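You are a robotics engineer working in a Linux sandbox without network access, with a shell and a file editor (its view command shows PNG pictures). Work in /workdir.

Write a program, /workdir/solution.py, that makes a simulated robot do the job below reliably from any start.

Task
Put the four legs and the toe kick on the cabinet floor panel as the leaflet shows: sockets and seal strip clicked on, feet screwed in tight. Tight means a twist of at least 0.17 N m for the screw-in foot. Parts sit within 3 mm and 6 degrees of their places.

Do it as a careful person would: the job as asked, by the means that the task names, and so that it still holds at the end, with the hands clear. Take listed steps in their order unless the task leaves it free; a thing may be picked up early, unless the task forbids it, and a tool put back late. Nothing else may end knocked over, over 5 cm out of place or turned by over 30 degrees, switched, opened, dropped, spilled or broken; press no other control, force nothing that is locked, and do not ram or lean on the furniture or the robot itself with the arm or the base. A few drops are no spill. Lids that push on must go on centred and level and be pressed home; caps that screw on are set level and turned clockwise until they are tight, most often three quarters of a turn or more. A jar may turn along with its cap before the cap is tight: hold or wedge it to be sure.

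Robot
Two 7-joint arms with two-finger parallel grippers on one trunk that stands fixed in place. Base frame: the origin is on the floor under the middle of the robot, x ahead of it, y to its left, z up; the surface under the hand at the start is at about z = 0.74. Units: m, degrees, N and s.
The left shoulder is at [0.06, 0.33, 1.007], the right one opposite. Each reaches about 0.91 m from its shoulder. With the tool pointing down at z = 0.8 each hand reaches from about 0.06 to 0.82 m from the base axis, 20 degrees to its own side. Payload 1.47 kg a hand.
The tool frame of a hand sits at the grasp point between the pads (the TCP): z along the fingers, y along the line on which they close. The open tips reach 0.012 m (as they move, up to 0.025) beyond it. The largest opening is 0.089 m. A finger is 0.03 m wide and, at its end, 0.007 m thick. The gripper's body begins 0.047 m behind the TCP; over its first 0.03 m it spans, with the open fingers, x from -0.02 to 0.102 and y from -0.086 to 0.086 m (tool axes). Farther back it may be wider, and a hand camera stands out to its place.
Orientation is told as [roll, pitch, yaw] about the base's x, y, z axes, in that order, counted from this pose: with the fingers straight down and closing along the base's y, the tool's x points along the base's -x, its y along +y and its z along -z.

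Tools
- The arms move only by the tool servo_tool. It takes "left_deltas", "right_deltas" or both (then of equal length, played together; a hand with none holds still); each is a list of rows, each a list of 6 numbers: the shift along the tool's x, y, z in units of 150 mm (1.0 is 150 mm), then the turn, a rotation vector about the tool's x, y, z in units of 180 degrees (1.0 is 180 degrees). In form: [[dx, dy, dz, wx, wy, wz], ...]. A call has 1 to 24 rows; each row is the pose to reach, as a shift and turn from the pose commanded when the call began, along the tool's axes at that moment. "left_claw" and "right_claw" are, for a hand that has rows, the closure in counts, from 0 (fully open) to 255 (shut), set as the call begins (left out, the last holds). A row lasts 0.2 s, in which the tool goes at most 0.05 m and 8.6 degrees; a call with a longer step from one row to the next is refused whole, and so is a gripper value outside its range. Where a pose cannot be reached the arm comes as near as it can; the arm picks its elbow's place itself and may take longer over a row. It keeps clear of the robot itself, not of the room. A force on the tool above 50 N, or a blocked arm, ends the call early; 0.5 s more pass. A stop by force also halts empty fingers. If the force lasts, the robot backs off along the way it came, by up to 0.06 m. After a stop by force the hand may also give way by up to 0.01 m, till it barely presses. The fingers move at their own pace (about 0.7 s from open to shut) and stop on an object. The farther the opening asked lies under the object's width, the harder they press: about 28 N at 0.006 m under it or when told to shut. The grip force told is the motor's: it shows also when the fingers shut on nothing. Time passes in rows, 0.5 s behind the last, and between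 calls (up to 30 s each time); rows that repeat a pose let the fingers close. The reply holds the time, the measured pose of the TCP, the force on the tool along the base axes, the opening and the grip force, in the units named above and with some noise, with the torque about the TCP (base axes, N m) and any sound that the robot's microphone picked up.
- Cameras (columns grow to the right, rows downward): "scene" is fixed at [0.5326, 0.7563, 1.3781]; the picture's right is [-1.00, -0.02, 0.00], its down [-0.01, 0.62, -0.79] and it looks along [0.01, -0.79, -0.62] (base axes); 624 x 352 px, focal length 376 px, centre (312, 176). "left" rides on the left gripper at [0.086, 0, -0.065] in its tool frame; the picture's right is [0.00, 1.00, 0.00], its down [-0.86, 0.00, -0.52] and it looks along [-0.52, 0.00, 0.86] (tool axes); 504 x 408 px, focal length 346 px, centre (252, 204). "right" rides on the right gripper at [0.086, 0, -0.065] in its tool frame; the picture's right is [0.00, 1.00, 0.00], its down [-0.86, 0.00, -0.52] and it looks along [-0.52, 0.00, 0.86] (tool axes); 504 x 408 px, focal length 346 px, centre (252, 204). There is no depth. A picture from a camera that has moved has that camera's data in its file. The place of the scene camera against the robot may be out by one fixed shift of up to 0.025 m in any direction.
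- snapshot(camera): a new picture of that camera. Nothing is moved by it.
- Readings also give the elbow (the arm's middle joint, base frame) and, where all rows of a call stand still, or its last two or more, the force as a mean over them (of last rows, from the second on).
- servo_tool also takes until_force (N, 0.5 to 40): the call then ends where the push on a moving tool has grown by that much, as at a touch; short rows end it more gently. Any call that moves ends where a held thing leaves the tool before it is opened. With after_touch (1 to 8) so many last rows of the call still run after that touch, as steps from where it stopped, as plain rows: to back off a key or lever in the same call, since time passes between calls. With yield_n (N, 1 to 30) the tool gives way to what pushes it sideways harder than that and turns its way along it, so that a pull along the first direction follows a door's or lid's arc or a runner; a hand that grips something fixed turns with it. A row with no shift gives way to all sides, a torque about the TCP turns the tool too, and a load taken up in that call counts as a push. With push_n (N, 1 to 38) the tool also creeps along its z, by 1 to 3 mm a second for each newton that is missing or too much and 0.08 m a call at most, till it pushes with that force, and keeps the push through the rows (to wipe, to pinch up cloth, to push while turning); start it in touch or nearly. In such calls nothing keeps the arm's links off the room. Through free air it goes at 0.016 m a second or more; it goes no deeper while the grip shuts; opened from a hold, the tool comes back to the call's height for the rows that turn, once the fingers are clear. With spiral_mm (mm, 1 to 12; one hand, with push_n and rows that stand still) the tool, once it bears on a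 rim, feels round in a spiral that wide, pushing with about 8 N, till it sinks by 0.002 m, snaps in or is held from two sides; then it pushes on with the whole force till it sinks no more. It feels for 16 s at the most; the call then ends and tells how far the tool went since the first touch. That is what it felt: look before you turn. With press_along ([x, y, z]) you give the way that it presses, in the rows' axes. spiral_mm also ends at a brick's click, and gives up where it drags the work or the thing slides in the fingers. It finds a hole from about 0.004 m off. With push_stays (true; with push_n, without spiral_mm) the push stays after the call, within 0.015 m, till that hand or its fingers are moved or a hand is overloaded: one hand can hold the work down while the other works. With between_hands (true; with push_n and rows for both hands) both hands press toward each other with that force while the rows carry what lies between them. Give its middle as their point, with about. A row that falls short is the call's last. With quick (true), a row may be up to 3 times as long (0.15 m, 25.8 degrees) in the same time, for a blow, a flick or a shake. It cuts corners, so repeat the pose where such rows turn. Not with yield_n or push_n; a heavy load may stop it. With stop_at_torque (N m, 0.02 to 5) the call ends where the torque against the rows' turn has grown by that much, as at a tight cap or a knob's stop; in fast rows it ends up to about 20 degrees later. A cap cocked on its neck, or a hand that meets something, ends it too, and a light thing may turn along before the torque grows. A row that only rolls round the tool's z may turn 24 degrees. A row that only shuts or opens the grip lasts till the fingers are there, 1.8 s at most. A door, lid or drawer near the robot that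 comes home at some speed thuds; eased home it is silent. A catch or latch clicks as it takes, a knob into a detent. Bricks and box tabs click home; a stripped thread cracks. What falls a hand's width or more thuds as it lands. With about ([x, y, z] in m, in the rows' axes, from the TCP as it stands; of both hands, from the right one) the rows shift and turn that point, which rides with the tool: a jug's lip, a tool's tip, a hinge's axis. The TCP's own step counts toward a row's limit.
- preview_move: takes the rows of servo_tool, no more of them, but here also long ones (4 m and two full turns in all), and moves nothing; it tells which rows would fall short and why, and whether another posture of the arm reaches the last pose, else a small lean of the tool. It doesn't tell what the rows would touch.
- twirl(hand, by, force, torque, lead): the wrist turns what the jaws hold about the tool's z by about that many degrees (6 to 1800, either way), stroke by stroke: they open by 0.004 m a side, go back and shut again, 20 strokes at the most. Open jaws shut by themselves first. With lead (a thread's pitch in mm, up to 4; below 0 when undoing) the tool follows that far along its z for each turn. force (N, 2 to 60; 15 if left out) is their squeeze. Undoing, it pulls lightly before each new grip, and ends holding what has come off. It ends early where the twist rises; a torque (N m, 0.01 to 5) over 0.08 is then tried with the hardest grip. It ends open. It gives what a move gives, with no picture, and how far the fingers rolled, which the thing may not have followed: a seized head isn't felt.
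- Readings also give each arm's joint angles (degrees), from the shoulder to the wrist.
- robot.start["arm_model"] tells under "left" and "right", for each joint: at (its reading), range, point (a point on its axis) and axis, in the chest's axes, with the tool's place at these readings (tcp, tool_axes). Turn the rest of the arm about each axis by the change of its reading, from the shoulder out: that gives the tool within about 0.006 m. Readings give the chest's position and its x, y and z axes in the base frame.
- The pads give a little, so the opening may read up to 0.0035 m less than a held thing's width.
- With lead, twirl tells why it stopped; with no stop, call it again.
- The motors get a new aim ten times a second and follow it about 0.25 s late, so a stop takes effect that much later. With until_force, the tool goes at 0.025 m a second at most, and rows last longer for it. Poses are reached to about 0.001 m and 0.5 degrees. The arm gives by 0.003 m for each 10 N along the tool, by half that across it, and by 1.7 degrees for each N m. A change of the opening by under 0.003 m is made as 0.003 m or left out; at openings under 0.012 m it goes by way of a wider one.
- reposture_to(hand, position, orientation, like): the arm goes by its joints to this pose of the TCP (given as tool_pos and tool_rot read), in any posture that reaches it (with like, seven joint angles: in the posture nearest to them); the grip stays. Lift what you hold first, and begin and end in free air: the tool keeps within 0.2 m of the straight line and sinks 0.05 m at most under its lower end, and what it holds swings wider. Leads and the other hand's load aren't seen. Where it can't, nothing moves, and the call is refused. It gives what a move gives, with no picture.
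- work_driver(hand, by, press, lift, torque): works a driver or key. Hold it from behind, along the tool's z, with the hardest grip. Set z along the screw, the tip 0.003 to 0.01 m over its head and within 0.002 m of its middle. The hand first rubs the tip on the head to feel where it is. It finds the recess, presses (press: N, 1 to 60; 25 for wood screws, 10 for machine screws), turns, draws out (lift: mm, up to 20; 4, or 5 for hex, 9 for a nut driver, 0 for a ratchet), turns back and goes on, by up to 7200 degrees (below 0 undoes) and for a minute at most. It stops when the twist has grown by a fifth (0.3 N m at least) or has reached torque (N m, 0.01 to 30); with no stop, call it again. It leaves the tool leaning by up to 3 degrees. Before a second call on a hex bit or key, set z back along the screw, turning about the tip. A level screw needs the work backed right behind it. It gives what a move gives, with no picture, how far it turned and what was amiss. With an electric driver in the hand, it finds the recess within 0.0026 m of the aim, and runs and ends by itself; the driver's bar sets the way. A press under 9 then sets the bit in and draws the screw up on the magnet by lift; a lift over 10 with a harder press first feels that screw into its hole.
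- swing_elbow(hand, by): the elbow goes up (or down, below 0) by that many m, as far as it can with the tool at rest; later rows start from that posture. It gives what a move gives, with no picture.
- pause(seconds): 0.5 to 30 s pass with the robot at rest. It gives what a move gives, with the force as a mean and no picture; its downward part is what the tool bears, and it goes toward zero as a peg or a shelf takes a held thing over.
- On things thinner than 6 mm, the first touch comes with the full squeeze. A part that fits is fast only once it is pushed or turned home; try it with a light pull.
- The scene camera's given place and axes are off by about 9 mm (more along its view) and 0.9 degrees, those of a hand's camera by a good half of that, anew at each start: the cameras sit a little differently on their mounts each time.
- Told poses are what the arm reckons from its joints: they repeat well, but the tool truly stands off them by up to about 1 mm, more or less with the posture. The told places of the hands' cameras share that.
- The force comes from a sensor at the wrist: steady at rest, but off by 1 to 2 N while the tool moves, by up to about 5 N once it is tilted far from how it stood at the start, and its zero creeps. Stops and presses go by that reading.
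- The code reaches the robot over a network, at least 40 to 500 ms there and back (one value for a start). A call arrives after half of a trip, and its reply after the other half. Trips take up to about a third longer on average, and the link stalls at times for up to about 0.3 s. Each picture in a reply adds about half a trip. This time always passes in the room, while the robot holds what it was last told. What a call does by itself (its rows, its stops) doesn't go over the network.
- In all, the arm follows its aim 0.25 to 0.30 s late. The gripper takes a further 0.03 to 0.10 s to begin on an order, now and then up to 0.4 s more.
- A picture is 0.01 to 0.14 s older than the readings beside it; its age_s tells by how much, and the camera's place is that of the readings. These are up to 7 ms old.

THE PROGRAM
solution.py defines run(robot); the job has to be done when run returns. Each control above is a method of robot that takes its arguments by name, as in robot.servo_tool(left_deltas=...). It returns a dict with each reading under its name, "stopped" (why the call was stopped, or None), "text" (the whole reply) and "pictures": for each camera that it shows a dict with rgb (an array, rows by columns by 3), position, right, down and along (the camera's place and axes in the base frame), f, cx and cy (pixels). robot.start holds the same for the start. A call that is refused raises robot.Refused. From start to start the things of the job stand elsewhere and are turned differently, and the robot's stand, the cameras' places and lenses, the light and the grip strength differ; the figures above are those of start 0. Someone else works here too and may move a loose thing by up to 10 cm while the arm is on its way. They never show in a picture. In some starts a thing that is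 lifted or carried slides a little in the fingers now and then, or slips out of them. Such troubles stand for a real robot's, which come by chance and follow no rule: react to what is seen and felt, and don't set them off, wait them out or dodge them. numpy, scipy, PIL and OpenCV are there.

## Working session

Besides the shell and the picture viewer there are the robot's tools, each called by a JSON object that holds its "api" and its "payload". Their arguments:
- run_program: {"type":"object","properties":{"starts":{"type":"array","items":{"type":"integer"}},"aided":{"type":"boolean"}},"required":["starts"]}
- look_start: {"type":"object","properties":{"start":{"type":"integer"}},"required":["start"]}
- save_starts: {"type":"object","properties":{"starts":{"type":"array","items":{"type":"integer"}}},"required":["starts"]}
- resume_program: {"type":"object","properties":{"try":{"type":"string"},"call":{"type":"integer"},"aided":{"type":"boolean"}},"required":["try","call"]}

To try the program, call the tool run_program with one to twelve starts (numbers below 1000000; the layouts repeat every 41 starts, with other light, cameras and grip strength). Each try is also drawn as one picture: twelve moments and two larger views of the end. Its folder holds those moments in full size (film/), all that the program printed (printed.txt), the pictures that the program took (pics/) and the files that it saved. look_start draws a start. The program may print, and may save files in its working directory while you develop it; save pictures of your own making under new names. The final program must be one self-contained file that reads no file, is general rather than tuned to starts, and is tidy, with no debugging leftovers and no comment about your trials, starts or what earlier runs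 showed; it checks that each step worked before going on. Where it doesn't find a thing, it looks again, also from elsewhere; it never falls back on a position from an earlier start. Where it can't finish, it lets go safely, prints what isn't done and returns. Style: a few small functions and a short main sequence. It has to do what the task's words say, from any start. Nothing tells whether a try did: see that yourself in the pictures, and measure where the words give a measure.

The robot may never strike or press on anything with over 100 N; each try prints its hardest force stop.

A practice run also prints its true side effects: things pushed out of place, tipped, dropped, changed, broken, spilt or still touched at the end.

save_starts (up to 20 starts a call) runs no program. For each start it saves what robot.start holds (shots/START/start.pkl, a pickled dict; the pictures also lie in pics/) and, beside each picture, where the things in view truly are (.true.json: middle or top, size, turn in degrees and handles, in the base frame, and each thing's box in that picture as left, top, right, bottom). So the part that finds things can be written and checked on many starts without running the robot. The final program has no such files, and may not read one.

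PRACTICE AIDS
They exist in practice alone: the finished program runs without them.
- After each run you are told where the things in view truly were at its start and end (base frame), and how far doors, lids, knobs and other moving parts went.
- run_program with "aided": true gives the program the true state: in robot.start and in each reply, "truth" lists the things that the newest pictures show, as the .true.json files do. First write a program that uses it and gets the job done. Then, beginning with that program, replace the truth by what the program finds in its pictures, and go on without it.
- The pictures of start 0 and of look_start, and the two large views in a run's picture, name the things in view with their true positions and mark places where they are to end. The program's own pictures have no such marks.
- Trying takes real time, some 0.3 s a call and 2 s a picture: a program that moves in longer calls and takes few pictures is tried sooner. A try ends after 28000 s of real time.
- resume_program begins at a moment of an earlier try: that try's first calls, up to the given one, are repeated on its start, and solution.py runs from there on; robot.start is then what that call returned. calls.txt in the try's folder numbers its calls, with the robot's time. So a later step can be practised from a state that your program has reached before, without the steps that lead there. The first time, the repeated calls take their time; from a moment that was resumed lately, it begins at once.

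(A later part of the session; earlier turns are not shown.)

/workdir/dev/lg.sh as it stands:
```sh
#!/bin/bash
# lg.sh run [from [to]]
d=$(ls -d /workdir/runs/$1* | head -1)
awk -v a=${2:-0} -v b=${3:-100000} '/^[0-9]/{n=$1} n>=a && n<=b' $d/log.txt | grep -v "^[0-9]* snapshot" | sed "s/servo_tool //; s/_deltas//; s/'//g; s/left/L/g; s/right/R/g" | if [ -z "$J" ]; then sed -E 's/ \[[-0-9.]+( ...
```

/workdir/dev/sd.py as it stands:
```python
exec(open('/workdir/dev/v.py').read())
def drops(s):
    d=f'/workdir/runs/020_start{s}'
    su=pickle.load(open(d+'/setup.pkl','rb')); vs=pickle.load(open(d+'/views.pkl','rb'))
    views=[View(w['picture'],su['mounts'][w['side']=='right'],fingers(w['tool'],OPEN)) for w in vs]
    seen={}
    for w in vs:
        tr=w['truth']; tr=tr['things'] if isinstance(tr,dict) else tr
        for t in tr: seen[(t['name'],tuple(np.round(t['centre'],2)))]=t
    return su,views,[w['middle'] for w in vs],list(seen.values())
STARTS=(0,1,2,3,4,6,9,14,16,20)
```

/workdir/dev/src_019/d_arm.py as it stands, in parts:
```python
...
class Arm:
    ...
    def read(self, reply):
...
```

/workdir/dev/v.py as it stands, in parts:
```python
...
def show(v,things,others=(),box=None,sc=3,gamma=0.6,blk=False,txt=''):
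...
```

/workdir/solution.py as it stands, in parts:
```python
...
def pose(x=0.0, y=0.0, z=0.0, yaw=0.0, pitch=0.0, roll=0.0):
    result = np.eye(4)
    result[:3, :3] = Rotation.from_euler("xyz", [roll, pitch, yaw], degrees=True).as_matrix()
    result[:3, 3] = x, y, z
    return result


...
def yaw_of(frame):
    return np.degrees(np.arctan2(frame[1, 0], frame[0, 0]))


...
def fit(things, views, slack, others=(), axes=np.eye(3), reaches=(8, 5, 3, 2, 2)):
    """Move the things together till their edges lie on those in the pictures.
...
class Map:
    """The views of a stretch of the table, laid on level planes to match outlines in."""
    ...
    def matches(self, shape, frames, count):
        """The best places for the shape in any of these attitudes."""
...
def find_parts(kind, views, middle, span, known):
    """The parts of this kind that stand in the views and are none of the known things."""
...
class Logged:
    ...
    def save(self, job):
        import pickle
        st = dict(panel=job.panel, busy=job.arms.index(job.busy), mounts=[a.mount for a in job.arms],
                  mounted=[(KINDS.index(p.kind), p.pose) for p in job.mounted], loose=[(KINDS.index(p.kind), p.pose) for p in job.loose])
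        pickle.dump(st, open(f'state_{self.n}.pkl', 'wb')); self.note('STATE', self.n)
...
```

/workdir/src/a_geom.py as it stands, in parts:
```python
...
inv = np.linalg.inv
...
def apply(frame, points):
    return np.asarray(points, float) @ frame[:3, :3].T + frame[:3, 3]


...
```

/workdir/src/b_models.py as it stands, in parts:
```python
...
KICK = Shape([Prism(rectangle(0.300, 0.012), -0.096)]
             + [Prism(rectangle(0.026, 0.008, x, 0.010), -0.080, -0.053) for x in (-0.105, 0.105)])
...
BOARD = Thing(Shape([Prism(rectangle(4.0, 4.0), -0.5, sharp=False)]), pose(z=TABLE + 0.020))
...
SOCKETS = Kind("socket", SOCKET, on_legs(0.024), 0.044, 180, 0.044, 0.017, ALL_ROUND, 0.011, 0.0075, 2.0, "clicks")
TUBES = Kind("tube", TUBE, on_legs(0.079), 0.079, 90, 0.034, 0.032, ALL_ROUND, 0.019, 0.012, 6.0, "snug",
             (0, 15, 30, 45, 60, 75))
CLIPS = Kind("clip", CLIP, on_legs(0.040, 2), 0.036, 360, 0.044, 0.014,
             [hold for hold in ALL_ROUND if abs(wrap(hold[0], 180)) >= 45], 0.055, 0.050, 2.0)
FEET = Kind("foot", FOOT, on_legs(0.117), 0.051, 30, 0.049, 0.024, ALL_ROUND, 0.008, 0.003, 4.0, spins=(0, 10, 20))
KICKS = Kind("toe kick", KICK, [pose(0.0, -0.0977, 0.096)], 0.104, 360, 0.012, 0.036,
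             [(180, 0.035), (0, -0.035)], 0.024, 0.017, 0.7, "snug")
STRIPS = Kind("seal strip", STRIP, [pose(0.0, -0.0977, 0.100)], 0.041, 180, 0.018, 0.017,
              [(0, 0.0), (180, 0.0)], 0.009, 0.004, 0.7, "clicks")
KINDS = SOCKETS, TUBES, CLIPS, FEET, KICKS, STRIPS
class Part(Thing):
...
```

View /workdir/start0/pics/000_scene.png

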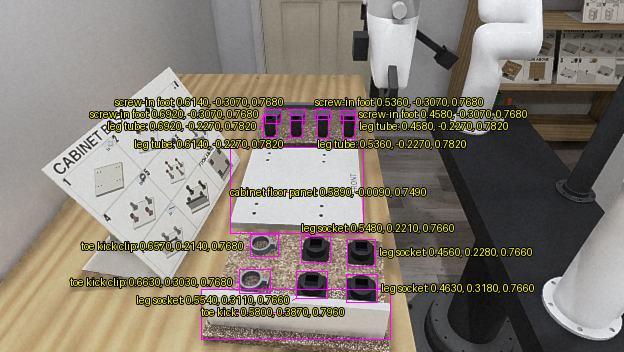

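```bash
cd /workdir; cat > dev/t16.py <<'E'
exec(open('/workdir/dev/sd.py').read())
NAME={'leg socket':SOCKETS,'leg tube':TUBES,'screw-in foot':FEET,'toe kick clip':CLIPS,'seal strip':STRIPS,'toe kick':KICKS}
def centre(p): c=p.shape.corners; return apply(p.pose,(c.min(0)+c.max(0))/2)
rows=[]
for s in STARTS:
    su,views,mids,tr=drops(s)
    loose=[Part(KINDS[k],f) for k,f in su['loose']]
    for t in tr:
        k=NAME.get(t['name'])
        if k and not any(p.kind is k and np.linalg.norm(centre(p)-t['centre'])<0.012 for p in loose):
            rel=apply(inv(su['panel']),t['centre'])
            rows.append((k.name,s,t['tilt'],t['centre'],'panel' if max(abs(rel[:2]))<0.15 else ''))
for r in sorted(rows): print(*r)
print(tr[0])
E
python3 dev/t16.py; grep -c . runs/019_start1/log.txt; tail -3 runs/019_start1/log.txt | cut -c1-200; grep -h "held \|held-wide" runs/019_start*/log.txt | grep -v "^[0-9]" | awk '{print}' | grep -B1 -A1 wide | head -60
```

```text
clip 0 0 [0.504, -0.003, 0.766] panel
clip 1 150 [0.671, 0.173, 0.757] 
clip 3 20 [0.474, 0.171, 0.757] 
clip 4 0 [0.472, 0.076, 0.766] panel
clip 6 30 [0.692, 0.174, 0.756] 
clip 9 0 [0.596, 0.153, 0.766] panel
clip 16 0 [0.59, 0.14, 0.766] panel
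clip 20 0 [0.476, 0.062, 0.766] panel
foot 0 65 [0.41, -0.177, 0.758] 
foot 1 100 [0.653, -0.156, 0.768] 
foot 2 180 [0.566, -0.048, 0.781] panel
foot 3 65 [0.508, -0.115, 0.776] panel
foot 4 180 [-0.628, -0.51, 0.023] 
foot 6 152 [0.535, -0.168, 0.781] 
foot 9 0 [0.539, -0.275, 0.768] 
foot 9 149 [0.556, -0.135, 0.772] 
foot 14 0 [0.536, -0.257, 0.768] 
foot 14 65 [0.593, 0.044, 0.776] panel
foot 16 65 [0.213, -0.026, 0.064] 
foot 20 59 [0.359, -0.176, 0.76] 
seal strip 4 179 [0.416, -0.165, 0.766] panel
seal strip 14 0 [0.453, 0.045, 0.764] panel
socket 0 24 [0.56, -0.107, 0.775] panel
socket 1 180 [0.676, 0.061, 0.775] panel
socket 2 0 [0.576, 0.183, 0.775] panel
socket 3 2 [0.392, 0.176, 0.766] 
socket 4 24 [0.372, 0.135, 0.757] 
socket 6 24 [0.564, 0.044, 0.775] panel
socket 9 0 [0.562, 0.224, 0.758] 
socket 14 28 [0.393, 0.374, 0.757] 
socket 14 156 [0.632, 0.291, 0.785] 
socket 16 180 [0.511, 0.246, 0.775] panel
socket 20 35 [0.306, 0.162, 0.765] 
toe kick 1 90 [0.488, 0.059, 0.769] panel
toe kick 2 96 [0.568, 0.296, 0.783] 
toe kick 4 90 [0.494, 0.399, 0.771] 
tube 0 0 [0.522, 0.036, 0.795] panel
tube 1 67 [0.527, -0.051, 0.783] panel
tube 2 102 [0.364, -0.008, 0.764] 
tube 3 0 [0.369, 0.103, 0.795] panel
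tube 4 0 [0.612, -0.165, 0.795] panel
tube 6 90 [0.488, -0.29, 0.777] 
tube 9 82 [0.519, -0.138, 0.775] 
tube 14 90 [0.427, -0.225, 0.777] 
tube 16 0 [0.45, 0.068, 0.795] panel
tube 20 90 [0.283, -0.163, 0.757] 
{'name': 'cabinet floor panel', 'centre': [0.389, 0.006, 0.749], 'size': [0.305, 0.3, 0.018], 'yaw': 90.0, 'tilt': 0, 'foot_top_z': [0.74, 0.758]}
1181
# panel [636.0 -0.4 758.3 | 0.1 -0.0 -89.9] 0.74
# check seal strip [0.5 -0.1 -0.2 | -0.0 -0.1 0.0] 0.77
911 servo_tool right_deltas=3 t=1874.2 | [0.5357,-0.0034,0.9967] [1.2,1.3,-89.7] [0.8,-0.1,1.0] [-0.01,0.13,0.05] 0.0888 [23.8,19.1,12.8,88.4,-4.0,71.4,-53.3]
# held socket in tool [-0.7 0.2 6.8 | 0.2 -0.6 -179.8] moved [-0.6 -0.2 0.1 | 0.0 -0.7 0.2] 0.66
# held-wide 0.58 0.61 [0.1 0.0 0.2 | -0.0 -0.2 -0.0]
# held socket in tool [-0.9 0.2 6.4 | 0.3 -1.6 -179.8] moved [-1.1 -0.2 0.4 | 0.0 -1.2 -0.1] 0.58
--
# held tube in tool [1.2 0.1 -6.4 | -0.1 7.0 -179.7] moved [-0.6 -0.3 0.8 | 0.1 0.0 14.6] 0.77
# held-wide 0.54 0.55 [-0.4 -0.4 -0.6 | -0.4 0.4 -0.0]
# held clip in tool [-0.3 0.7 9.1 | 0.2 0.2 -135.9] moved [0.5 -0.5 0.1 | 0.0 -0.0 1.2] 0.54
# held-wide 0.5 0.5 [0.0 0.0 0.0 | 0.0 -0.0 -0.0]
# held clip in tool [0.2 0.6 9.2 | -0.1 0.1 -136.3] moved [0.3 -0.5 0.5 | 0.0 -0.0 1.4] 0.5
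--
# held seal strip in tool [-0.6 -0.7 11.1 | -0.3 -0.1 0.1] moved [-0.0 -0.7 -2.6 | -0.0 -0.1 -0.2] 0.9
# held-wide 0.59 0.62 [0.1 0.0 0.5 | 1.3 1.4 0.2]
# held socket in tool [-1.0 -0.3 6.7 | -0.1 0.1 -44.8] moved [0.4 -0.9 -0.4 | 0.2 0.2 -0.1] 0.59
--
# held tube in tool [0.2 -0.6 -7.7 | 0.3 0.4 135.1] moved [0.8 0.1 0.6 | -0.2 0.3 -0.2] 0.83
# held-wide 0.58 0.62 [0.7 0.5 1.0 | 0.3 -0.4 -0.3]
# held clip in tool [0.3 0.2 9.1 | -0.1 0.1 -136.3] moved [0.3 -0.0 -0.1 | 0.0 0.0 1.4] 0.58
# held-wide 0.52 0.52 [0.1 0.1 0.2 | 0.1 -0.1 -0.0]
# held clip in tool [-0.0 0.5 9.4 | 0.2 0.3 -136.3] moved [0.4 -0.4 -0.0 | -0.1 0.1 1.2] 0.52
--
# held foot in tool [-1.7 -0.3 0.2 | 0.4 0.2 75.5] moved [0.9 2.2 -1.2 | -0.6 0.2 -0.8] 0.65
# held-wide 0.59 0.8 [-3.6 0.2 10.9 | 0.3 -7.7 0.2]
# held toe kick in tool [-32.6 -0.4 -20.6 | -0.0 -6.2 -0.3] moved [-2.9 -0.4 10.0 | 0.0 -5.9 0.2] 0.8
--
# held socket in tool [-1.6 -0.7 6.2 | -0.5 1.5 -15.1] moved [1.0 -1.0 0.2 | 0.3 1.5 0.2] 0.71
# held-wide 0.58 0.69 [0.1 0.1 0.2 | -0.0 0.0 0.0]
# held socket in tool [-0.7 0.4 6.8 | -0.2 -0.2 -135.0] moved [-0.1 -0.7 -0.1 | 0.2 -0.2 -0.0] 0.69
--
# held socket in tool [-0.0 0.2 7.0 | 5.5 3.4 -119.7] moved [0.1 0.0 -0.1 | 0.2 -0.0 -0.4] 0.68
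# held-wide 0.55 0.58 [-0.1 0.1 0.2 | 0.0 0.0 -0.1]
# held socket in tool [-1.2 0.7 6.5 | 0.1 -0.2 -44.8] moved [1.2 -0.2 -0.4 | 0.1 0.2 -0.2] 0.55
--
# held tube in tool [3.5 0.3 -6.7 | -3.1 -6.2 30.4] moved [0.3 -0.4 0.3 | 0.1 0.2 3.3] 0.79
# held-wide 0.55 0.55 [0.0 -0.0 -0.0 | -0.0 -0.0 -0.0]
# held clip in tool [0.3 0.2 9.3 | 0.9 -1.2 -43.8] moved [-0.0 0.3 -0.2 | -0.9 -0.9 -1.2] 0.55
--
# held seal strip in tool [0.0 0.3 10.8 | -0.0 0.2 0.3] moved [0.0 0.3 -1.8 | 0.0 0.0 -0.1] 0.95
# held-wide 0.55 0.6 [-0.0 0.0 0.5 | 0.7 0.8 -0.1]
# held socket in tool [-0.9 0.6 5.8 | -0.9 0.7 -45.1] moved [1.1 -0.2 0.8 | 0.7 0.7 0.2] 0.6
# held-wide 0.55 0.64 [-0.2 -0.3 0.4 | -0.0 0.0 0.1]
# held socket in tool [0.8 0.3 5.7 | 0.3 0.4 45.0] moved [-0.7 -0.3 0.3 | -0.3 0.2 -0.1] 0.64
# held-wide 0.58 0.63 [0.2 -0.1 0.3 | -0.1 -0.2 0.2]
# held socket in tool [-0.4 0.5 7.4 | 0.1 -1.3 164.8] moved [-0.4 -0.4 -0.4 | -0.2 -1.0 0.2] 0.58
# held-wide 0.6 0.66 [0.1 -0.0 0.2 | -0.0 -0.1 0.0]
# held socket in tool [-0.1 -1.0 5.7 | 0.5 -0.8 165.0] moved [-0.0 1.0 0.3 | -0.4 -0.9 -0.3] 0.66
--
# held tube in tool [-0.1 0.1 -7.3 | 0.0 -0.1 44.6] moved [-0.7 -0.5 0.0 | -0.1 -0.0 0.3] 0.76
# held-wide 0.52 0.52 [0.0 0.0 0.0 | -0.0 0.0 0.0]
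# held clip in tool [0.2 -0.6 9.7 | 0.1 0.0 -136.5] moved [0.0 0.9 -0.0 | 0.0 0.1 1.3] 0.52
# held-wide 0.53 0.53 [-0.0 -0.0 -0.0 | -0.0 0.0 0.0]
# held clip in tool [-0.1 -0.6 9.7 | 0.1 -0.1 -136.4] moved [-0.6 0.2 -0.3 | -0.1 0.1 1.1] 0.53
--
# held foot in tool [-3.7 -0.6 -0.9 | 0.2 -0.7 150.9] moved [-3.6 0.6 -0.7 | -0.3 -0.7 28.8] 0.66
# held-wide 0.58 0.56 [-0.0 0.3 -0.1 | -0.2 -0.0 0.3]
# held foot in tool [-1.9 0.3 -0.2 | 0.4 0.2 76.6] moved [0.2 1.9 -0.9 | -0.6 0.1 -1.7] 0.58
--
# held socket in tool [-1.8 0.7 6.2 | -1.2 -0.1 -89.7] moved [0.7 -1.0 0.6 | 1.2 0.0 -0.4] 0.65
# held-wide 0.52 0.53 [0.6 0.5 0.9 | -0.5 0.3 -0.1]
# held socket in tool [-1.8 0.1 7.6 | 0.0 0.1 -135.2] moved [-1.1 -1.2 -0.9 | 0.3 -0.2 -0.2] 0.52
# held socket in tool [-1.0 0.8 6.6 | -0.4 -0.5 179.8] moved [-1.1 -0.8 0.2 | 0.0 -0.4 0.2] 0.66
```

```bash
cd /workdir; cat > dev/t17.py <<'E'
import glob,re,collections,numpy as np
D=collections.defaultdict(list)
N={'socket':4,'tube':4,'clip':2,'foot':4,'toe kick':1,'seal strip':1}
for f in sorted(glob.glob('/workdir/runs/019_*/log.txt')+glob.glob('/workdir/runs/020_*/log.txt')):
    per=collections.defaultdict(list)
    for l in open(f):
        if l.startswith('# STATE') or l.startswith('# loose'): break
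        m=re.match(r'# candidate (.*) \[(.*)\] (\S+) (\S+)',l)
        if m: per[m[1]].append((float(m[3]),float(m[4])))
    for k,v in per.items():
        v=sorted(v,key=lambda x:-sum(x))
        D[k].append((f.split('/')[-2],v[N[k]-1],v[N[k]]))
for k,v in D.items():
    print(k,'worst true',sorted([(round(sum(a),2),a,n) for n,a,b in v])[:4],'\n    best false',sorted([(round(sum(b),2),b,n) for n,a,b in v])[-3:])
E
python3 dev/t17.py; grep -h "candidate socket" runs/020_start14/log.txt
```

```text
socket worst true [(0.82, (0.33, 0.49), '020_start14'), (1.31, (0.55, 0.76), '019_start15'), (1.32, (0.5, 0.82), '019_start2'), (1.33, (0.5, 0.83), '020_start2')] 
    best false [(0.74, (0.31, 0.43), '020_start4'), (0.75, (0.32, 0.43), '020_start20'), (0.78, (0.32, 0.46), '020_start14')]
clip worst true [(1.29, (0.56, 0.73), '019_start7'), (1.29, (0.57, 0.72), '020_start3'), (1.3, (0.55, 0.75), '019_start8'), (1.3, (0.57, 0.73), '020_start9')] 
    best false [(0.77, (0.36, 0.41), '020_start16'), (0.77, (0.37, 0.4), '019_start5'), (0.78, (0.4, 0.38), '020_start3')]
toe kick worst true [(1.31, (0.6, 0.71), '019_start1'), (1.33, (0.59, 0.74), '019_start8'), (1.35, (0.64, 0.71), '020_start1'), (1.36, (0.56, 0.8), '019_start4')] 
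    best false [(0.61, (0.23, 0.38), '020_start6'), (1.17, (0.53, 0.64), '020_start20'), (1.3, (0.56, 0.74), '020_start4')]
tube worst true [(1.47, (0.7, 0.77), '020_start9'), (1.49, (0.69, 0.8), '020_start2'), (1.5, (0.68, 0.82), '019_start2'), (1.52, (0.68, 0.84), '019_start4')] 
    best false [(0.41, (0.2, 0.21), '019_start15'), (0.43, (0.2, 0.23), '019_start22'), (0.44, (0.18, 0.26), '019_start10')]
foot worst true [(0.88, (0.53, 0.35), '020_start14'), (0.9, (0.51, 0.39), '020_start9'), (0.94, (0.52, 0.42), '019_start10'), (0.95, (0.53, 0.42), '019_start15')] 
    best false [(0.58, (0.3, 0.28), '020_start2'), (0.59, (0.25, 0.34), '020_start3'), (0.59, (0.29, 0.3), '019_start2')]
seal strip worst true [(1.38, (0.6, 0.78), '019_start7'), (1.41, (0.6, 0.81), '019_start16'), (1.41, (0.6, 0.81), '020_start16'), (1.41, (0.67, 0.74), '020_start14')] 
    best false [(1.02, (0.44, 0.58), '019_start13'), (1.04, (0.46, 0.58), '019_start7'), (1.06, (0.47, 0.59), '020_start20')]
# candidate socket [464.8 267.2 784.7 | 0.0 0.0 -88.3] 0.66 0.87
# candidate socket [556.8 269.9 785.1 | 0.0 0.0 -88.4] 0.61 0.84
# candidate socket [554.3 359.7 784.8 | 0.0 0.0 -88.2] 0.6 0.83
# candidate socket [391.4 373.2 782.4 | -0.0 -0.0 -89.3] 0.33 0.49
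# candidate socket [667.3 278.1 781.5 | 0.0 -0.0 -90.7] 0.33 0.29
# candidate socket [668.9 363.2 779.7 | 0.0 0.0 -81.5] 0.32 0.46
```

```bash
cd /workdir; grep -h "candidate toe" runs/020_start4/log.txt runs/020_start20/log.txt; grep -h "candidate seal" runs/020_start20/log.txt;  grep -h "candidate foot" runs/020_start14/log.txt; diff <(grep -A3 "^FOOT" runs/020_start14/solution.py) <(grep -A3 "^FOOT" src/b_models.py); cat > dev/t18.py <<'E'
exec(open('/workdir/dev/sd.py').read())
ims=[]
for s in (14,9,0,4):
    su,views,mids,tr=drops(s)
    print(s); f=find_parts(FEET,views[6:],mids[6],0.28,[])
    p=[Part(KINDS[k],f) for k,f in su['loose'] if KINDS[k] is FEET][0]
    ims+=[show(v,[p],[BOARD]) for v in views[6:]]
    k=[Part(KINDS[k],f) for k,f in su['loose'] if KINDS[k] is KICKS][0]
    for spin in (0,180):
        fr=k.pose@pose(yaw=spin)
        M=Map(views[:3],mids[0],0.28); print('kick',spin,M.matches(KICK,[pose(z=fr[2,3],yaw=yaw_of(fr))],1)[0][0],fit([Part(KICKS,fr)],views[:3],(0.003,0.003,0.002,0,0,5),[BOARD])[1])
save(ims,6,0.5)
E
python3 dev/t18.py
```

```text
# candidate toe kick [521.3 379.2 844.7 | 0.0 0.0 -173.5] 0.58 0.78
# candidate toe kick [491.3 376.0 844.2 | 0.0 0.0 6.5] 0.56 0.74
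# candidate toe kick [392.4 193.1 843.1 | 0.0 0.0 90.6] 0.27 0.19
# candidate toe kick [437.5 401.0 846.5 | 0.0 -0.0 -177.6] 0.63 0.82
# candidate toe kick [491.7 403.1 847.0 | -0.0 -0.0 -177.6] 0.53 0.64
# candidate toe kick [267.2 262.9 840.1 | 0.0 0.0 90.4] 0.28 0.2
# candidate seal strip [415.6 -404.4 781.0 | -0.0 0.0 175.0] 0.66 0.87
# candidate seal strip [414.0 -422.2 779.8 | -0.0 0.0 -4.9] 0.47 0.59
# candidate seal strip [399.8 -161.5 778.0 | -0.0 -0.0 179.6] 0.38 0.25
# candidate foot [614.1 -256.2 790.7 | 0.0 0.0 17.5] 0.56 0.41
# candidate foot [692.6 -257.4 790.7 | -0.0 0.0 11.5] 0.55 0.48
# candidate foot [458.0 -256.0 790.3 | -0.0 -0.0 11.8] 0.55 0.49
# candidate foot [535.4 -257.0 790.6 | -0.0 -0.0 17.5] 0.53 0.35
# candidate foot [691.3 -180.1 790.9 | 0.0 0.0 9.2] 0.25 0.2
# candidate foot [607.6 -178.4 791.3 | -0.0 0.0 9.8] 0.25 0.24
1,2c1,2
< FOOT = Shape([Prism(circle(0.0238), -0.0145, sharp=False), Prism(circle(0.0098), -0.045, -0.0145)],
<              [rim(LOBES), rim(LOBES, -0.0145)])
---
> FOOT = Shape([Prism(circle(0.0238), -0.0145, sharp=False), Prism(circle(0.0236), -0.023, -0.0145, taper=0.6),
>               Prism(circle(0.0098), -0.045, -0.023)], [rim(LOBES), rim(LOBES, -0.0145)])
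14
candidate foot [0.6142 -0.2554 0.7907 | 0.0 -0.0 18.49] 0.55 0.36
candidate foot [0.6928 -0.2568 0.7903 | 0.0 0.0 12.16] 0.55 0.45
candidate foot [0.5357 -0.2559 0.7903 | 0.0 -0.0 17.12] 0.54 0.38
candidate foot [0.6969 -0.1830 0.7906 | -0.0 -0.0 19.05] 0.26 0.25
candidate foot [0.6079 -0.1776 0.7915 | -0.0 0.0 19.18] 0.25 0.23
candidate foot [0.5311 -0.1809 0.7904 | -0.0 0.0 0.57] 0.24 0.26
kick 0 0.6838560055335077 0.8279808
kick 180 0.6630977357235125 0.87171686
9
candidate foot [0.6956 -0.2659 0.7908 | 0.0 0.0 18.67] 0.57 0.48
candidate foot [0.6178 -0.2698 0.7905 | 0.0 -0.0 19.94] 0.57 0.45
candidate foot [0.5390 -0.2748 0.7902 | 0.0 -0.0 19.14] 0.53 0.4
candidate foot [0.6953 -0.1919 0.7906 | 0.0 -0.0 8.54] 0.28 0.28
candidate foot [0.6065 -0.1933 0.7908 | 0.0 0.0 12.80] 0.28 0.28
candidate foot [0.5608 -0.1371 0.7901 | 0.0 -0.0 -1.54] 0.25 0.25
kick 0 0.6621706467481119 0.7553809
kick 180 0.6567162023341284 0.8507561
0
candidate foot [0.6914 -0.3066 0.7910 | 0.0 0.0 16.33] 0.56 0.57
candidate foot [0.6131 -0.3064 0.7908 | -0.0 -0.0 17.35] 0.55 0.44
candidate foot [0.5342 -0.3064 0.7899 | 0.0 -0.0 17.54] 0.54 0.52
candidate foot [0.5558 -0.1108 0.7911 | -0.0 -0.0 9.08] 0.4 0.2
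candidate foot [0.6957 -0.2319 0.7913 | -0.0 -0.0 8.90] 0.25 0.33
candidate foot [0.6063 -0.2303 0.7903 | 0.0 -0.0 10.84] 0.25 0.3
kick 0 0.6609090331451917 0.7073612
kick 180 0.6477314180305519 0.64643157
4
candidate foot [0.5636 -0.3566 0.7912 | -0.0 0.0 17.61] 0.56 0.44
candidate foot [0.6414 -0.3563 0.7903 | 0.0 0.0 17.55] 0.55 0.57
candidate foot [0.4836 -0.3565 0.7896 | -0.0 0.0 16.70] 0.54 0.49
candidate foot [0.5557 -0.2803 0.7907 | 0.0 0.0 18.27] 0.25 0.29
candidate foot [0.4778 -0.2808 0.7904 | 0.0 -0.0 -1.29] 0.22 0.32
candidate foot [0.6452 -0.2827 0.7906 | -0.0 0.0 18.66] 0.22 0.32
kick 0 0.13544704278884429 0.07977592
kick 180 0.1441911320077922 0.05868012
```

View /workdir/dev/m.png

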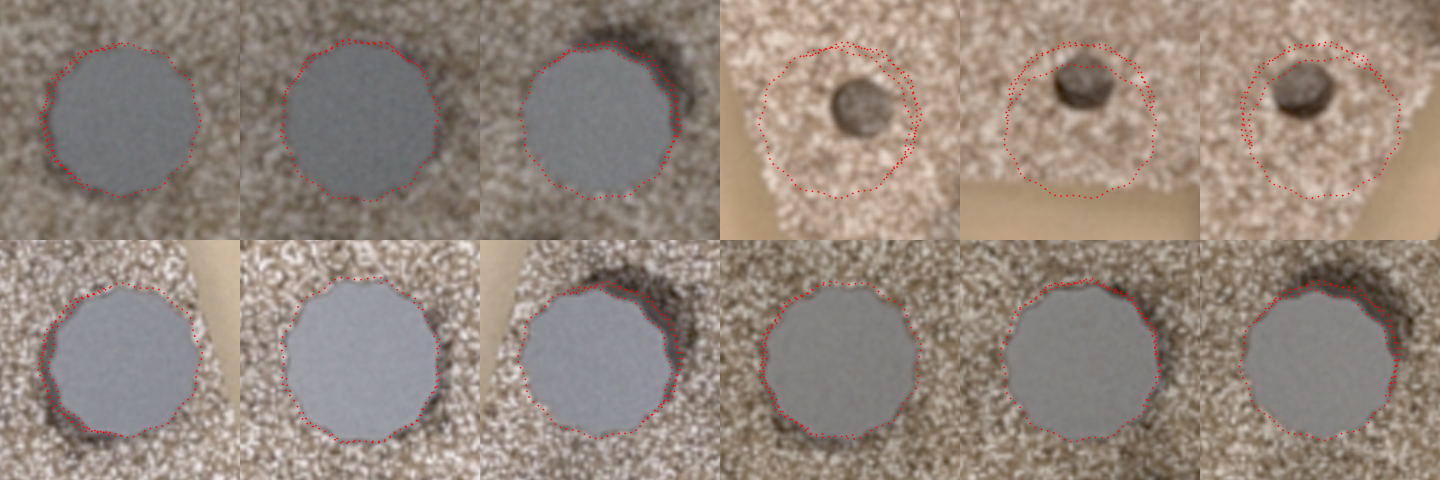

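```bash
cd /workdir; for d in runs/019_* runs/020_*; do echo $d $(grep -h "candidate toe" $d/log.txt | head -1); done; cat > dev/t19.py <<'E'
exec(open('/workdir/dev/sd.py').read())
ims=[]
for s in (14,9,0,20):
    su,views,mids,tr=drops(s)
    k=[Part(KINDS[k],f) for k,f in su['loose'] if KINDS[k] is KICKS][0]
    print([t for t in tr if t['name']=='toe kick'])
    ims+=[show(v,[k],[BOARD]) for v in views[:3]]
save(ims,3,0.8)
E
python3 dev/t19.py
```

```text
runs/019_start1 # candidate toe kick [640.8 416.2 845.7 | -0.0 0.0 168.8] 0.6 0.71
runs/019_start10 # candidate toe kick [565.0 368.5 845.2 | -0.0 0.0 176.2] 0.57 0.85
runs/019_start12 # candidate toe kick [515.8 444.0 847.6 | -0.0 -0.0 175.4] 0.65 0.8
runs/019_start13 # candidate toe kick [615.9 519.2 845.1 | -0.0 -0.0 178.1] 0.63 0.8
runs/019_start15 # candidate toe kick [535.4 376.6 843.8 | 0.0 0.0 175.7] 0.67 0.76
runs/019_start16 # candidate toe kick [581.1 510.3 843.8 | -0.0 0.0 177.8] 0.61 0.79
runs/019_start2 # candidate toe kick [527.1 477.8 845.1 | 0.0 0.0 173.2] 0.58 0.83
runs/019_start22 # candidate toe kick [610.3 507.1 844.3 | 0.0 0.0 179.2] 0.63 0.78
runs/019_start4 # candidate toe kick [520.8 379.0 844.5 | -0.0 0.0 -173.3] 0.56 0.8
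runs/019_start5 # candidate toe kick [569.1 385.8 842.9 | -0.0 -0.0 -179.2] 0.59 0.79
runs/019_start7 # candidate toe kick [621.7 420.8 844.9 | -0.0 0.0 178.9] 0.65 0.74
runs/019_start8 # candidate toe kick [613.1 410.0 843.3 | -0.0 0.0 -176.2] 0.59 0.74
runs/020_start0 # candidate toe kick [579.3 390.9 846.0 | -0.0 0.0 175.7] 0.65 0.72
runs/020_start1 # candidate toe kick [641.1 416.1 844.8 | 0.0 0.0 168.6] 0.64 0.71
runs/020_start14 # candidate toe kick [572.2 441.9 845.1 | -0.0 -0.0 -178.4] 0.66 0.83
runs/020_start16 # candidate toe kick [580.5 510.4 843.7 | 0.0 0.0 178.1] 0.63 0.79
runs/020_start2 # candidate toe kick [526.6 477.6 844.9 | 0.0 -0.0 173.5] 0.61 0.76
runs/020_start20 # candidate toe kick [437.5 401.0 846.5 | 0.0 -0.0 -177.6] 0.63 0.82
runs/020_start3 # candidate toe kick [398.1 409.8 845.5 | -0.0 0.0 -179.3] 0.66 0.73
runs/020_start4 # candidate toe kick [521.3 379.2 844.7 | 0.0 0.0 -173.5] 0.58 0.78
runs/020_start6 # candidate toe kick [607.3 399.3 844.5 | -0.0 0.0 -173.1] 0.62 0.81
runs/020_start9 # candidate toe kick [562.4 464.2 845.0 | 0.0 -0.0 176.7] 0.65 0.76
[{'name': 'toe kick', 'centre': [0.572, 0.438, 0.796], 'size': [0.3, 0.022, 0.096], 'yaw': -179.0, 'tilt': 0, 'foot_top_z': [0.748, 0.844]}]
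[{'name': 'toe kick', 'centre': [0.562, 0.46, 0.796], 'size': [0.3, 0.022, 0.096], 'yaw': 177.0, 'tilt': 0, 'foot_top_z': [0.748, 0.844]}]
[{'name': 'toe kick', 'centre': [0.58, 0.387, 0.796], 'size': [0.3, 0.022, 0.096], 'yaw': 176.0, 'tilt': 0, 'foot_top_z': [0.748, 0.844]}]
[{'name': 'toe kick', 'centre': [0.439, 0.397, 0.796], 'size': [0.3, 0.022, 0.096], 'yaw': -178.0, 'tilt': 0, 'foot_top_z': [0.748, 0.844]}]
```

View /workdir/dev/m.png

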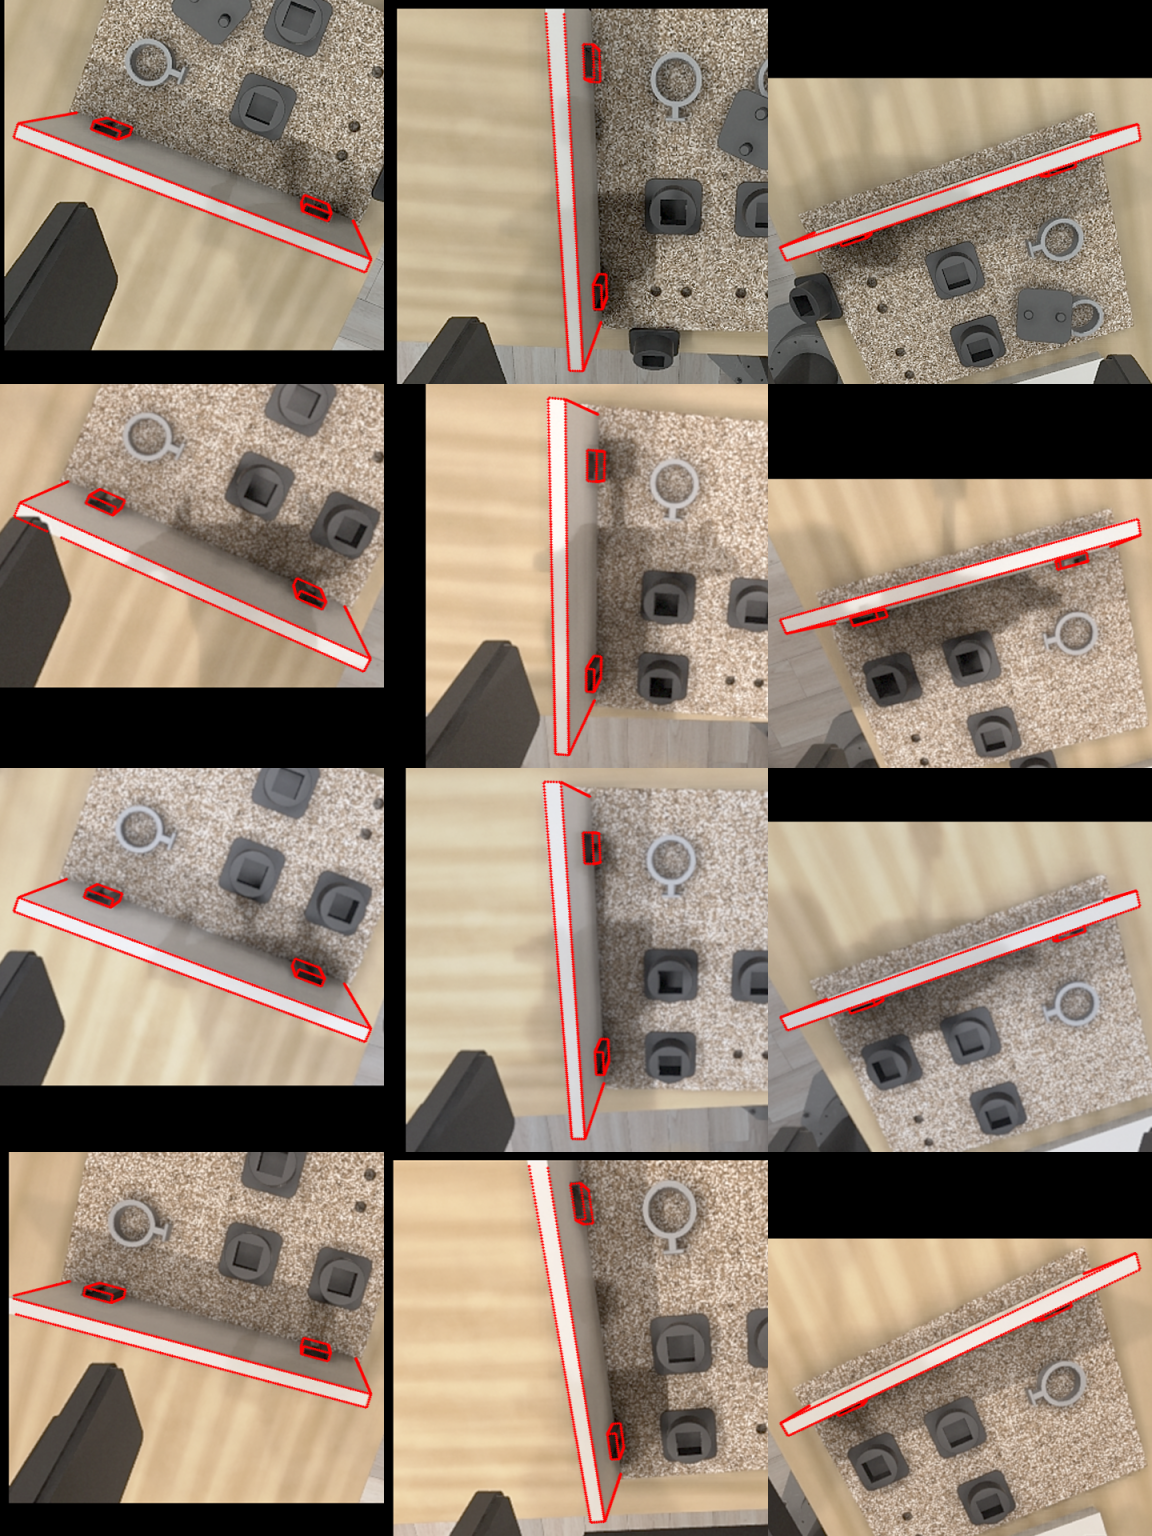

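```bash
cd /workdir; cat runs/019_*/log.txt | grep -o "heard[^/]*" | sort | uniq -c; for r in 019_start12 019_start4; do n=$(awk '/^[0-9]/{n=$1} /held toe kick/{print n; exit}' runs/$r/log.txt); echo "== $r"; W=200 dev/lg.sh $r $n $((n+45)) | grep -v pause; done
```

```text
     51 heard: snap
      1 heard: thud
== 019_start12
# held toe kick in tool [-35.3 -1.0 -10.2 | 0.2 1.3 0.1] moved [0.3 -1.0 -1.8 | 0.0 1.5 0.1] 0.7
# panel [505.2 43.5 759.4 | -0.0 0.0 -90.6] 0.8
677 L=2 t=1141.6 | [0.4083,0.0801,0.8803] [0.4,-1.2,-90.7] [-0.1,-0.6,-2.8] [0.17,-0.01,-0.01] 0.0129
678 L=1 t=1142.4 | [0.4088,0.0801,0.8728] [0.3,-1.2,-90.7] [0.4,-0.5,-2.9] [0.15,0.06,0.0] 0.0129
679 L=1 t=1143.2 | [0.4088,0.0796,0.8705] [0.3,-1.2,-90.7] [0.1,-0.5,-2.9] [0.17,0.04,0.0] 0.0129
680 until_force=3,L=9 t=1145.6 | [0.4088,0.0799,0.858] [-0.1,-1.6,-90.2] [0.0,-0.1,-2.7] [0.09,0.05,-0.04] 0.0129
# off [-0.3 0.1 13.7 | -0.3 -0.3 0.3]
681 until_force=6,L=3 t=1146.8 | [0.4088,0.0794,0.8483] [-0.1,-1.1,-90.2] [0.0,-1.0,0.6] [0.39,0.09,-0.04] 0.0129
682 L=3 t=1148.0 | [0.4081,0.08,0.8461] [0.2,-1.1,-90.3] [0.5,-1.3,3.4] [0.34,0.01,-0.05] 0.0129
683 L=3 t=1149.2 | [0.4082,0.0801,0.8461] [0.2,-1.3,-90.3] [-1.4,-0.5,9.6] [0.3,0.1,-0.03] 0.0129
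# off [-0.4 -0.6 1.7 | 0.0 -0.0 0.2] F 12
684 L=2 t=1150.2 | [0.4077,0.0808,0.8461] [0.0,-1.4,-90.3] [0.0,-0.4,-1.2] [0.24,0.07,0.0] 0.0129
685 L_claw=168,L=1 t=1151.2 | [0.4079,0.0796,0.8462] [-0.1,-1.4,-90.3] [0.3,-0.7,-0.1] [0.1,0.05,-0.01] 0.0303
686 L=5 t=1152.8 | [0.4083,0.0801,0.8911] [0.0,-1.4,-90.2] [0.3,-0.5,-0.5] [0.06,0.06,-0.02] 0.0303
687 L_claw=0,L=3 t=1154.0 | [0.4075,0.083,0.9457] [0.2,-1.5,-90.3] [0.3,-0.7,-0.4] [0.09,0.06,-0.01] 0.0888
# panel [505.2 44.1 759.5 | -0.0 0.0 -90.6] 0.68
# check toe kick [-0.7 -0.7 0.3 | 0.1 0.0 0.5] 0.67
# STATE 689
# ===== seal strip R cost 1.0 [525.1 -338.9 782.6 | 0.0 -0.0 0.1] -> [0.0 -97.7 100.0 | 0.0 0.0 180.0] lean 0
690 L=14 t=1158.8 | [0.2996,0.4783,1.0375] [-0.1,0.0,179.8] [0.4,-0.7,-0.2] [0.08,0.07,-0.01] 0.0888
691 reposture_to hand=L,position=[0.3, 0.479, 1.037],orientation=[0.0, 0.0, 180.0],like=[0.0, -30.0, 0.0, 130.0, 0.0, 70.0, 0.0] t=1160.1 | [0.3,0.4786,1.0372] [-0.1,0.1,179.9] [0.3,-0.6,-0.3] [0.09,0
692 R_claw=0,R=10 t=1163.5 | [0.526,-0.3388,0.8918] [-0.1,0.0,179.9] [0.3,1.0,0.8] [-0.12,0.04,0.01] 0.0888
# loose seal strip [1.2 -0.0 -0.4 | -0.0 -0.0 0.1] 0.82
695 R_claw=151,R=2 t=1166.2 | [0.527,-0.3384,0.8184] [0.2,0.3,-180.0] [0.4,1.1,0.7] [-0.14,0.06,0.0] 0.036
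696 until_force=6,R=6 t=1168.0 | [0.5264,-0.3392,0.7911] [-0.3,0.1,-179.5] [0.3,1.1,0.7] [-0.14,0.04,0.0] 0.036
697 R=1 t=1168.8 | [0.5266,-0.3392,0.7904] [0.2,0.3,180.0] [0.4,0.8,0.9] [-0.1,0.06,0.0] 0.036
698 R_claw=254,R=1 t=1169.8 | [0.5265,-0.3391,0.7904] [0.2,0.3,-179.6] [0.3,1.2,1.7] [-0.16,0.23,0.0] 0.0177
699 R=4 t=1172.0 | [0.5267,-0.3388,0.8153] [0.2,0.3,-179.6] [0.3,0.8,0.2] [-0.09,0.06,0.0] 0.0177
700 R=16 t=1175.8 | [0.4088,0.0457,0.9679] [-0.4,0.3,-90.7] [0.3,0.9,0.6] [-0.11,0.04,0.0] 0.0177
# held seal strip in tool [-0.3 0.5 9.5 | -0.2 1.3 179.7] moved [-0.0 -0.5 -1.3 | -0.0 1.0 0.5] 0.91
# panel [506.6 46.3 759.3 | -0.0 0.0 -90.5] 0.64
# mate [0.0 0.0 0.0 | -0.0 0.0 0.0] 0.0
703 R=2 t=1178.2 | [0.4083,0.0483,0.8901] [0.3,1.3,-90.8] [0.3,0.9,0.9] [-0.11,0.05,0.0] 0.0177
704 R=1 t=1179.0 | [0.408,0.0479,0.8821] [0.2,1.3,-90.8] [0.3,1.0,0.5] [-0.13,0.05,0.0] 0.0177
705 R=1 t=1179.8 | [0.4077,0.0475,0.8796] [0.2,1.3,-90.8] [0.1,1.0,0.5] [-0.12,0.02,0.0] 0.0177
706 until_force=3,R=7 t=1181.3 | [0.4085,0.0476,0.8767] [0.2,0.9,-90.7] [0.4,1.0,0.9] [-0.2,0.01,0.05] 0.0177 >> row 5: TOUCH; cmd=line
# off [-0.4 -0.7 7.8 | -0.0 0.4 0.1]
707 R=4 t=1182.8 | [0.4075,0.0464,0.8725] [0.1,1.4,-90.7] [0.5,1.1,0.6] [-0.13,0.05,0.03] 0.0177
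# off [-1.6 0.3 3.6 | 0.1 -0.1 0.1]
708 R=3 t=1184.0 | [0.4075,0.0455,0.8699] [0.2,1.2,-90.6] [0.7,1.5,1.5] [-0.3,0.04,0.05] 0.0177
709 R=3 t=1185.2 | [0.4067,0.0452,0.8684] [0.3,0.7,-90.6] [1.0,1.8,4.9] [-0.57,0.04,0.14] 0.0177
710 R=3 t=1186.4 | [0.4073,0.0454,0.8683] [0.5,0.7,-90.6] [0.8,0.1,11.2] [-0.67,0.04,0.08] 0.0177
711 R=3 t=1187.6 | [0.4076,0.0453,0.8682] [0.5,0.9,-90.6] [-0.5,-0.6,15.7] [-0.62,0.15,0.06] 0.0177
712 R=3 t=1188.8 | [0.4073,0.0452,0.8681] [0.7,1.4,-90.6] [-0.4,1.5,20.4] [-0.53,0.12,0.04] 0.0177
713 R=3 t=1190.0 | [0.4071,0.0452,0.868] [0.9,1.6,-90.6] [-0.5,0.1,24.9] [-0.47,0.15,0.06] 0.0177
714 R=3 t=1191.2 | [0.4073,0.0451,0.8679] [1.1,2.0,-90.5] [-0.6,0.2,29.2] [-0.3,0.19,-0.18] 0.0177
715 R=3 t=1192.5 | [0.4074,0.0453,0.8676] [1.4,2.2,-90.5] [-1.1,-0.1,34.5] [-0.32,0.15,0.01] 0.0177
716 R=3 t=1193.7 | [0.407,0.0453,0.8674] [1.7,2.6,-90.4] [-0.1,0.4,37.6] [-0.22,0.15,0.01] 0.0177
# off [-2.5 0.5 -1.5 | -1.5 -1.3 0.4] F 37
717 R=6 t=1195.5 | [0.4069,0.0451,0.8675] [1.6,2.6,-90.5] [0.4,0.8,1.5] [-0.25,0.05,-0.09] 0.0177
718 R_claw=151,R=1 t=1196.5 | [0.4069,0.0449,0.8676] [1.6,2.6,-90.5] [0.2,1.2,1.0] [-0.17,0.04,-0.01] 0.0363
719 R=3 t=1197.7 | [0.4068,0.0453,0.8927] [1.7,2.6,-90.5] [0.1,1.0,0.9] [-0.14,0.02,-0.01] 0.0363
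720 R_claw=0,R=4 t=1199.1 | [0.4044,0.0408,0.9677] [1.7,2.7,-90.5] [0.3,1.3,0.7] [-0.16,0.05,0.0] 0.0888
== 019_start4
# held toe kick in tool [-34.9 0.4 -12.5 | -0.5 0.3 -0.2] moved [-0.1 0.4 1.5 | 0.2 0.5 0.1] 0.71
# panel [509.7 -59.5 758.6 | -0.0 0.0 -90.4] 0.74
652 L=2 t=1209.8 | [0.4127,-0.0246,0.8782] [-0.6,-0.4,-90.3] [-0.4,-1.1,-2.4] [0.28,-0.06,0.0] 0.0129
653 L=1 t=1210.7 | [0.4121,-0.0241,0.8693] [-0.7,-0.1,-90.9] [-0.2,-1.2,-2.6] [0.28,-0.04,-0.01] 0.0129
654 L=1 t=1211.7 | [0.4124,-0.0236,0.8672] [-0.7,-0.2,-90.8] [0.0,-1.0,-2.5] [0.24,-0.05,0.0] 0.0129
655 until_force=3,L=8 t=1214.0 | [0.4123,-0.0237,0.8561] [-0.7,0.0,-90.3] [0.0,-1.3,-2.8] [0.31,-0.02,-0.01] 0.0129
# off [-0.2 0.6 14.0 | -0.2 0.3 0.3]
656 until_force=6,L=3 t=1215.5 | [0.4124,-0.0237,0.8446] [-0.6,0.0,-90.3] [-0.1,-0.9,-2.1] [0.35,-0.01,-0.01] 0.0129
657 L=3 t=1216.9 | [0.4116,-0.024,0.8441] [-0.4,-0.1,-90.3] [0.4,-3.1,3.0] [0.55,-0.03,0.03] 0.0129
658 L=3 t=1218.2 | [0.4116,-0.0239,0.8441] [-0.4,-0.2,-90.3] [-1.1,-0.4,10.3] [0.49,0.11,0.0] 0.0129
# off [-0.0 -0.2 2.1 | 0.1 0.1 0.3] F 13
659 L=2 t=1219.4 | [0.4116,-0.0234,0.844] [-0.4,-0.3,-90.4] [0.7,-1.6,-1.8] [0.38,-0.03,-0.06] 0.0129
660 L_claw=168,L=1 t=1220.5 | [0.4116,-0.0244,0.844] [-0.4,-0.3,-90.4] [0.0,-1.4,-0.4] [0.22,-0.03,0.0] 0.0304
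661 L=5 t=1222.3 | [0.4117,-0.0246,0.8881] [-0.4,-0.4,-90.4] [0.2,-1.4,-0.2] [0.22,0.01,-0.01] 0.0304
662 L_claw=0,L=3 t=1223.7 | [0.4119,-0.0234,0.944] [-0.3,-0.5,-90.4] [0.4,-1.5,0.0] [0.24,0.04,-0.01] 0.0889
# panel [509.6 -59.5 758.3 | 0.0 0.0 -90.3] 0.65
# check toe kick [-0.2 -0.5 0.7 | 0.3 -0.0 0.3] 0.8
# STATE 664
# ===== seal strip R cost 1.0 [523.9 -440.0 782.7 | 0.0 -0.0 0.2] -> [0.0 -97.7 100.0 | 0.0 0.0 180.0] lean 0
665 L=16 t=1229.5 | [0.2992,0.4789,1.0357] [0.1,-0.1,-180.0] [0.2,-1.4,-0.3] [0.21,0.01,-0.01] 0.0889
666 reposture_to hand=L,position=[0.3, 0.479, 1.037],orientation=[0.0, 0.0, 180.0],like=[0.0, -30.0, 0.0, 130.0, 0.0, 70.0, 0.0] t=1230.9 | [0.3,0.4789,1.0371] [0.1,0.0,180.0] [-0.1,-1.3,-0.1] [0.2,-0
667 R_claw=0,R=9 t=1233.5 | [0.5231,-0.4398,0.8897] [0.0,-0.2,-180.0] [-0.3,-0.1,-0.4] [0.0,-0.05,-0.01] 0.0885
# loose seal strip [1.2 0.4 -0.3 | -0.0 -0.0 0.1] 0.67
670 R_claw=151,R=2 t=1236.3 | [0.5237,-0.4397,0.8167] [0.0,-0.3,-179.6] [-1.0,-0.3,-1.0] [0.05,-0.13,-0.01] 0.0359
671 until_force=6,R=6 t=1238.2 | [0.5244,-0.439,0.7894] [0.0,-0.2,-179.5] [0.1,-0.3,-0.9] [0.04,0.01,0.0] 0.0359
672 R=1 t=1239.2 | [0.5253,-0.4402,0.7909] [0.0,-0.2,-179.6] [-0.1,-0.4,-1.2] [0.05,-0.01,-0.01] 0.0359
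673 R_claw=254,R=1 t=1240.5 | [0.5252,-0.4401,0.7907] [0.0,-0.2,-179.5] [-0.2,-0.3,-1.1] [0.05,-0.02,0.0] 0.0175
674 R=4 t=1242.1 | [0.5245,-0.44,0.8158] [0.0,-0.2,-179.5] [-0.2,0.0,-1.3] [-0.01,-0.02,-0.01] 0.0175
675 R=16 t=1246.0 | [0.4128,-0.0582,0.9656] [0.2,0.0,-90.6] [0.0,-0.2,-1.1] [0.01,0.01,0.0] 0.0175
# held seal strip in tool [-0.1 -0.8 11.7 | -0.0 -0.6 179.9] moved [-0.0 0.8 -3.4 | 0.0 -0.4 0.3] 0.82
# panel [509.3 -59.6 759.0 | -0.0 0.0 -90.4] 0.74
# mate [-0.0 0.0 0.0 | 0.0 0.0 -0.0] 0.0
678 R=2 t=1248.9 | [0.4121,-0.0586,0.8918] [0.2,-0.5,-90.7] [0.2,-0.2,-1.4] [0.02,0.03,0.01] 0.0175
679 R=1 t=1249.9 | [0.4122,-0.0582,0.8836] [0.1,-0.5,-90.7] [-0.1,-0.1,-1.6] [0.01,-0.01,-0.01] 0.0175
680 R=1 t=1250.8 | [0.412,-0.0585,0.8822] [0.1,-0.5,-90.7] [0.0,-0.4,-1.3] [0.05,0.0,0.0] 0.0175
681 until_force=3,R=7 t=1253.0 | [0.4119,-0.0583,0.8709] [0.1,-0.6,-90.5] [-0.2,0.2,-1.2] [0.0,-0.01,0.0] 0.0175
# off [0.3 -0.0 0.1 | -0.1 0.0 0.0]
682 R=3 t=1254.3 | [0.4113,-0.0584,0.87] [0.2,-0.3,-90.5] [-0.3,0.1,2.6] [0.11,0.01,0.01] 0.0175
683 R=3 t=1255.7 | [0.4115,-0.0584,0.8699] [0.2,-0.3,-90.5] [-1.3,-1.3,9.4] [0.02,0.15,0.02] 0.0175
684 R=3 t=1257.0 | [0.4111,-0.0582,0.8698] [0.4,-0.3,-90.5] [-0.6,-0.6,13.9] [0.0,0.14,0.03] 0.0175
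685 R=3 t=1258.4 | [0.4109,-0.0582,0.8697] [0.7,-0.2,-90.5] [-0.5,-0.2,18.2] [-0.08,0.11,0.01] 0.0175
686 R=3 t=1259.7 | [0.4108,-0.0581,0.8687] [0.9,-0.2,-90.5] [-0.3,0.6,21.1] [-0.16,0.13,0.02] 0.0175 >> heard: snap
# off [0.6 0.9 -2.1 | -0.9 -0.4 0.0] F 22
687 R=4 t=1261.3 | [0.411,-0.0581,0.8688] [0.7,-0.2,-90.5] [0.4,0.4,-1.0] [-0.02,-0.01,0.0] 0.0175
688 R_claw=151,R=1 t=1262.4 | [0.411,-0.0581,0.8687] [0.7,-0.2,-90.5] [0.0,0.1,-1.2] [-0.03,0.0,0.0] 0.0363
689 R=3 t=1263.8 | [0.4111,-0.0579,0.8937] [0.7,-0.2,-90.5] [-0.2,0.0,-0.6] [0.0,-0.02,0.0] 0.0367
690 R_claw=0,R=4 t=1265.3 | [0.4098,-0.0576,0.969] [0.8,-0.2,-90.5] [-0.2,-0.2,-0.9] [0.02,-0.03,-0.01] 0.0885
# panel [509.0 -59.7 758.7 | 0.0 0.0 -90.4] 0.7
# check seal strip [-0.1 0.6 -0.1 | 0.0 0.0 0.2] 0.64
693 R=3 t=1268.5 | [0.4097,-0.0578,0.9992] [0.8,-0.2,-90.5] [0.1,-0.2,-0.8] [0.02,0.02,0.0] 0.0885
```

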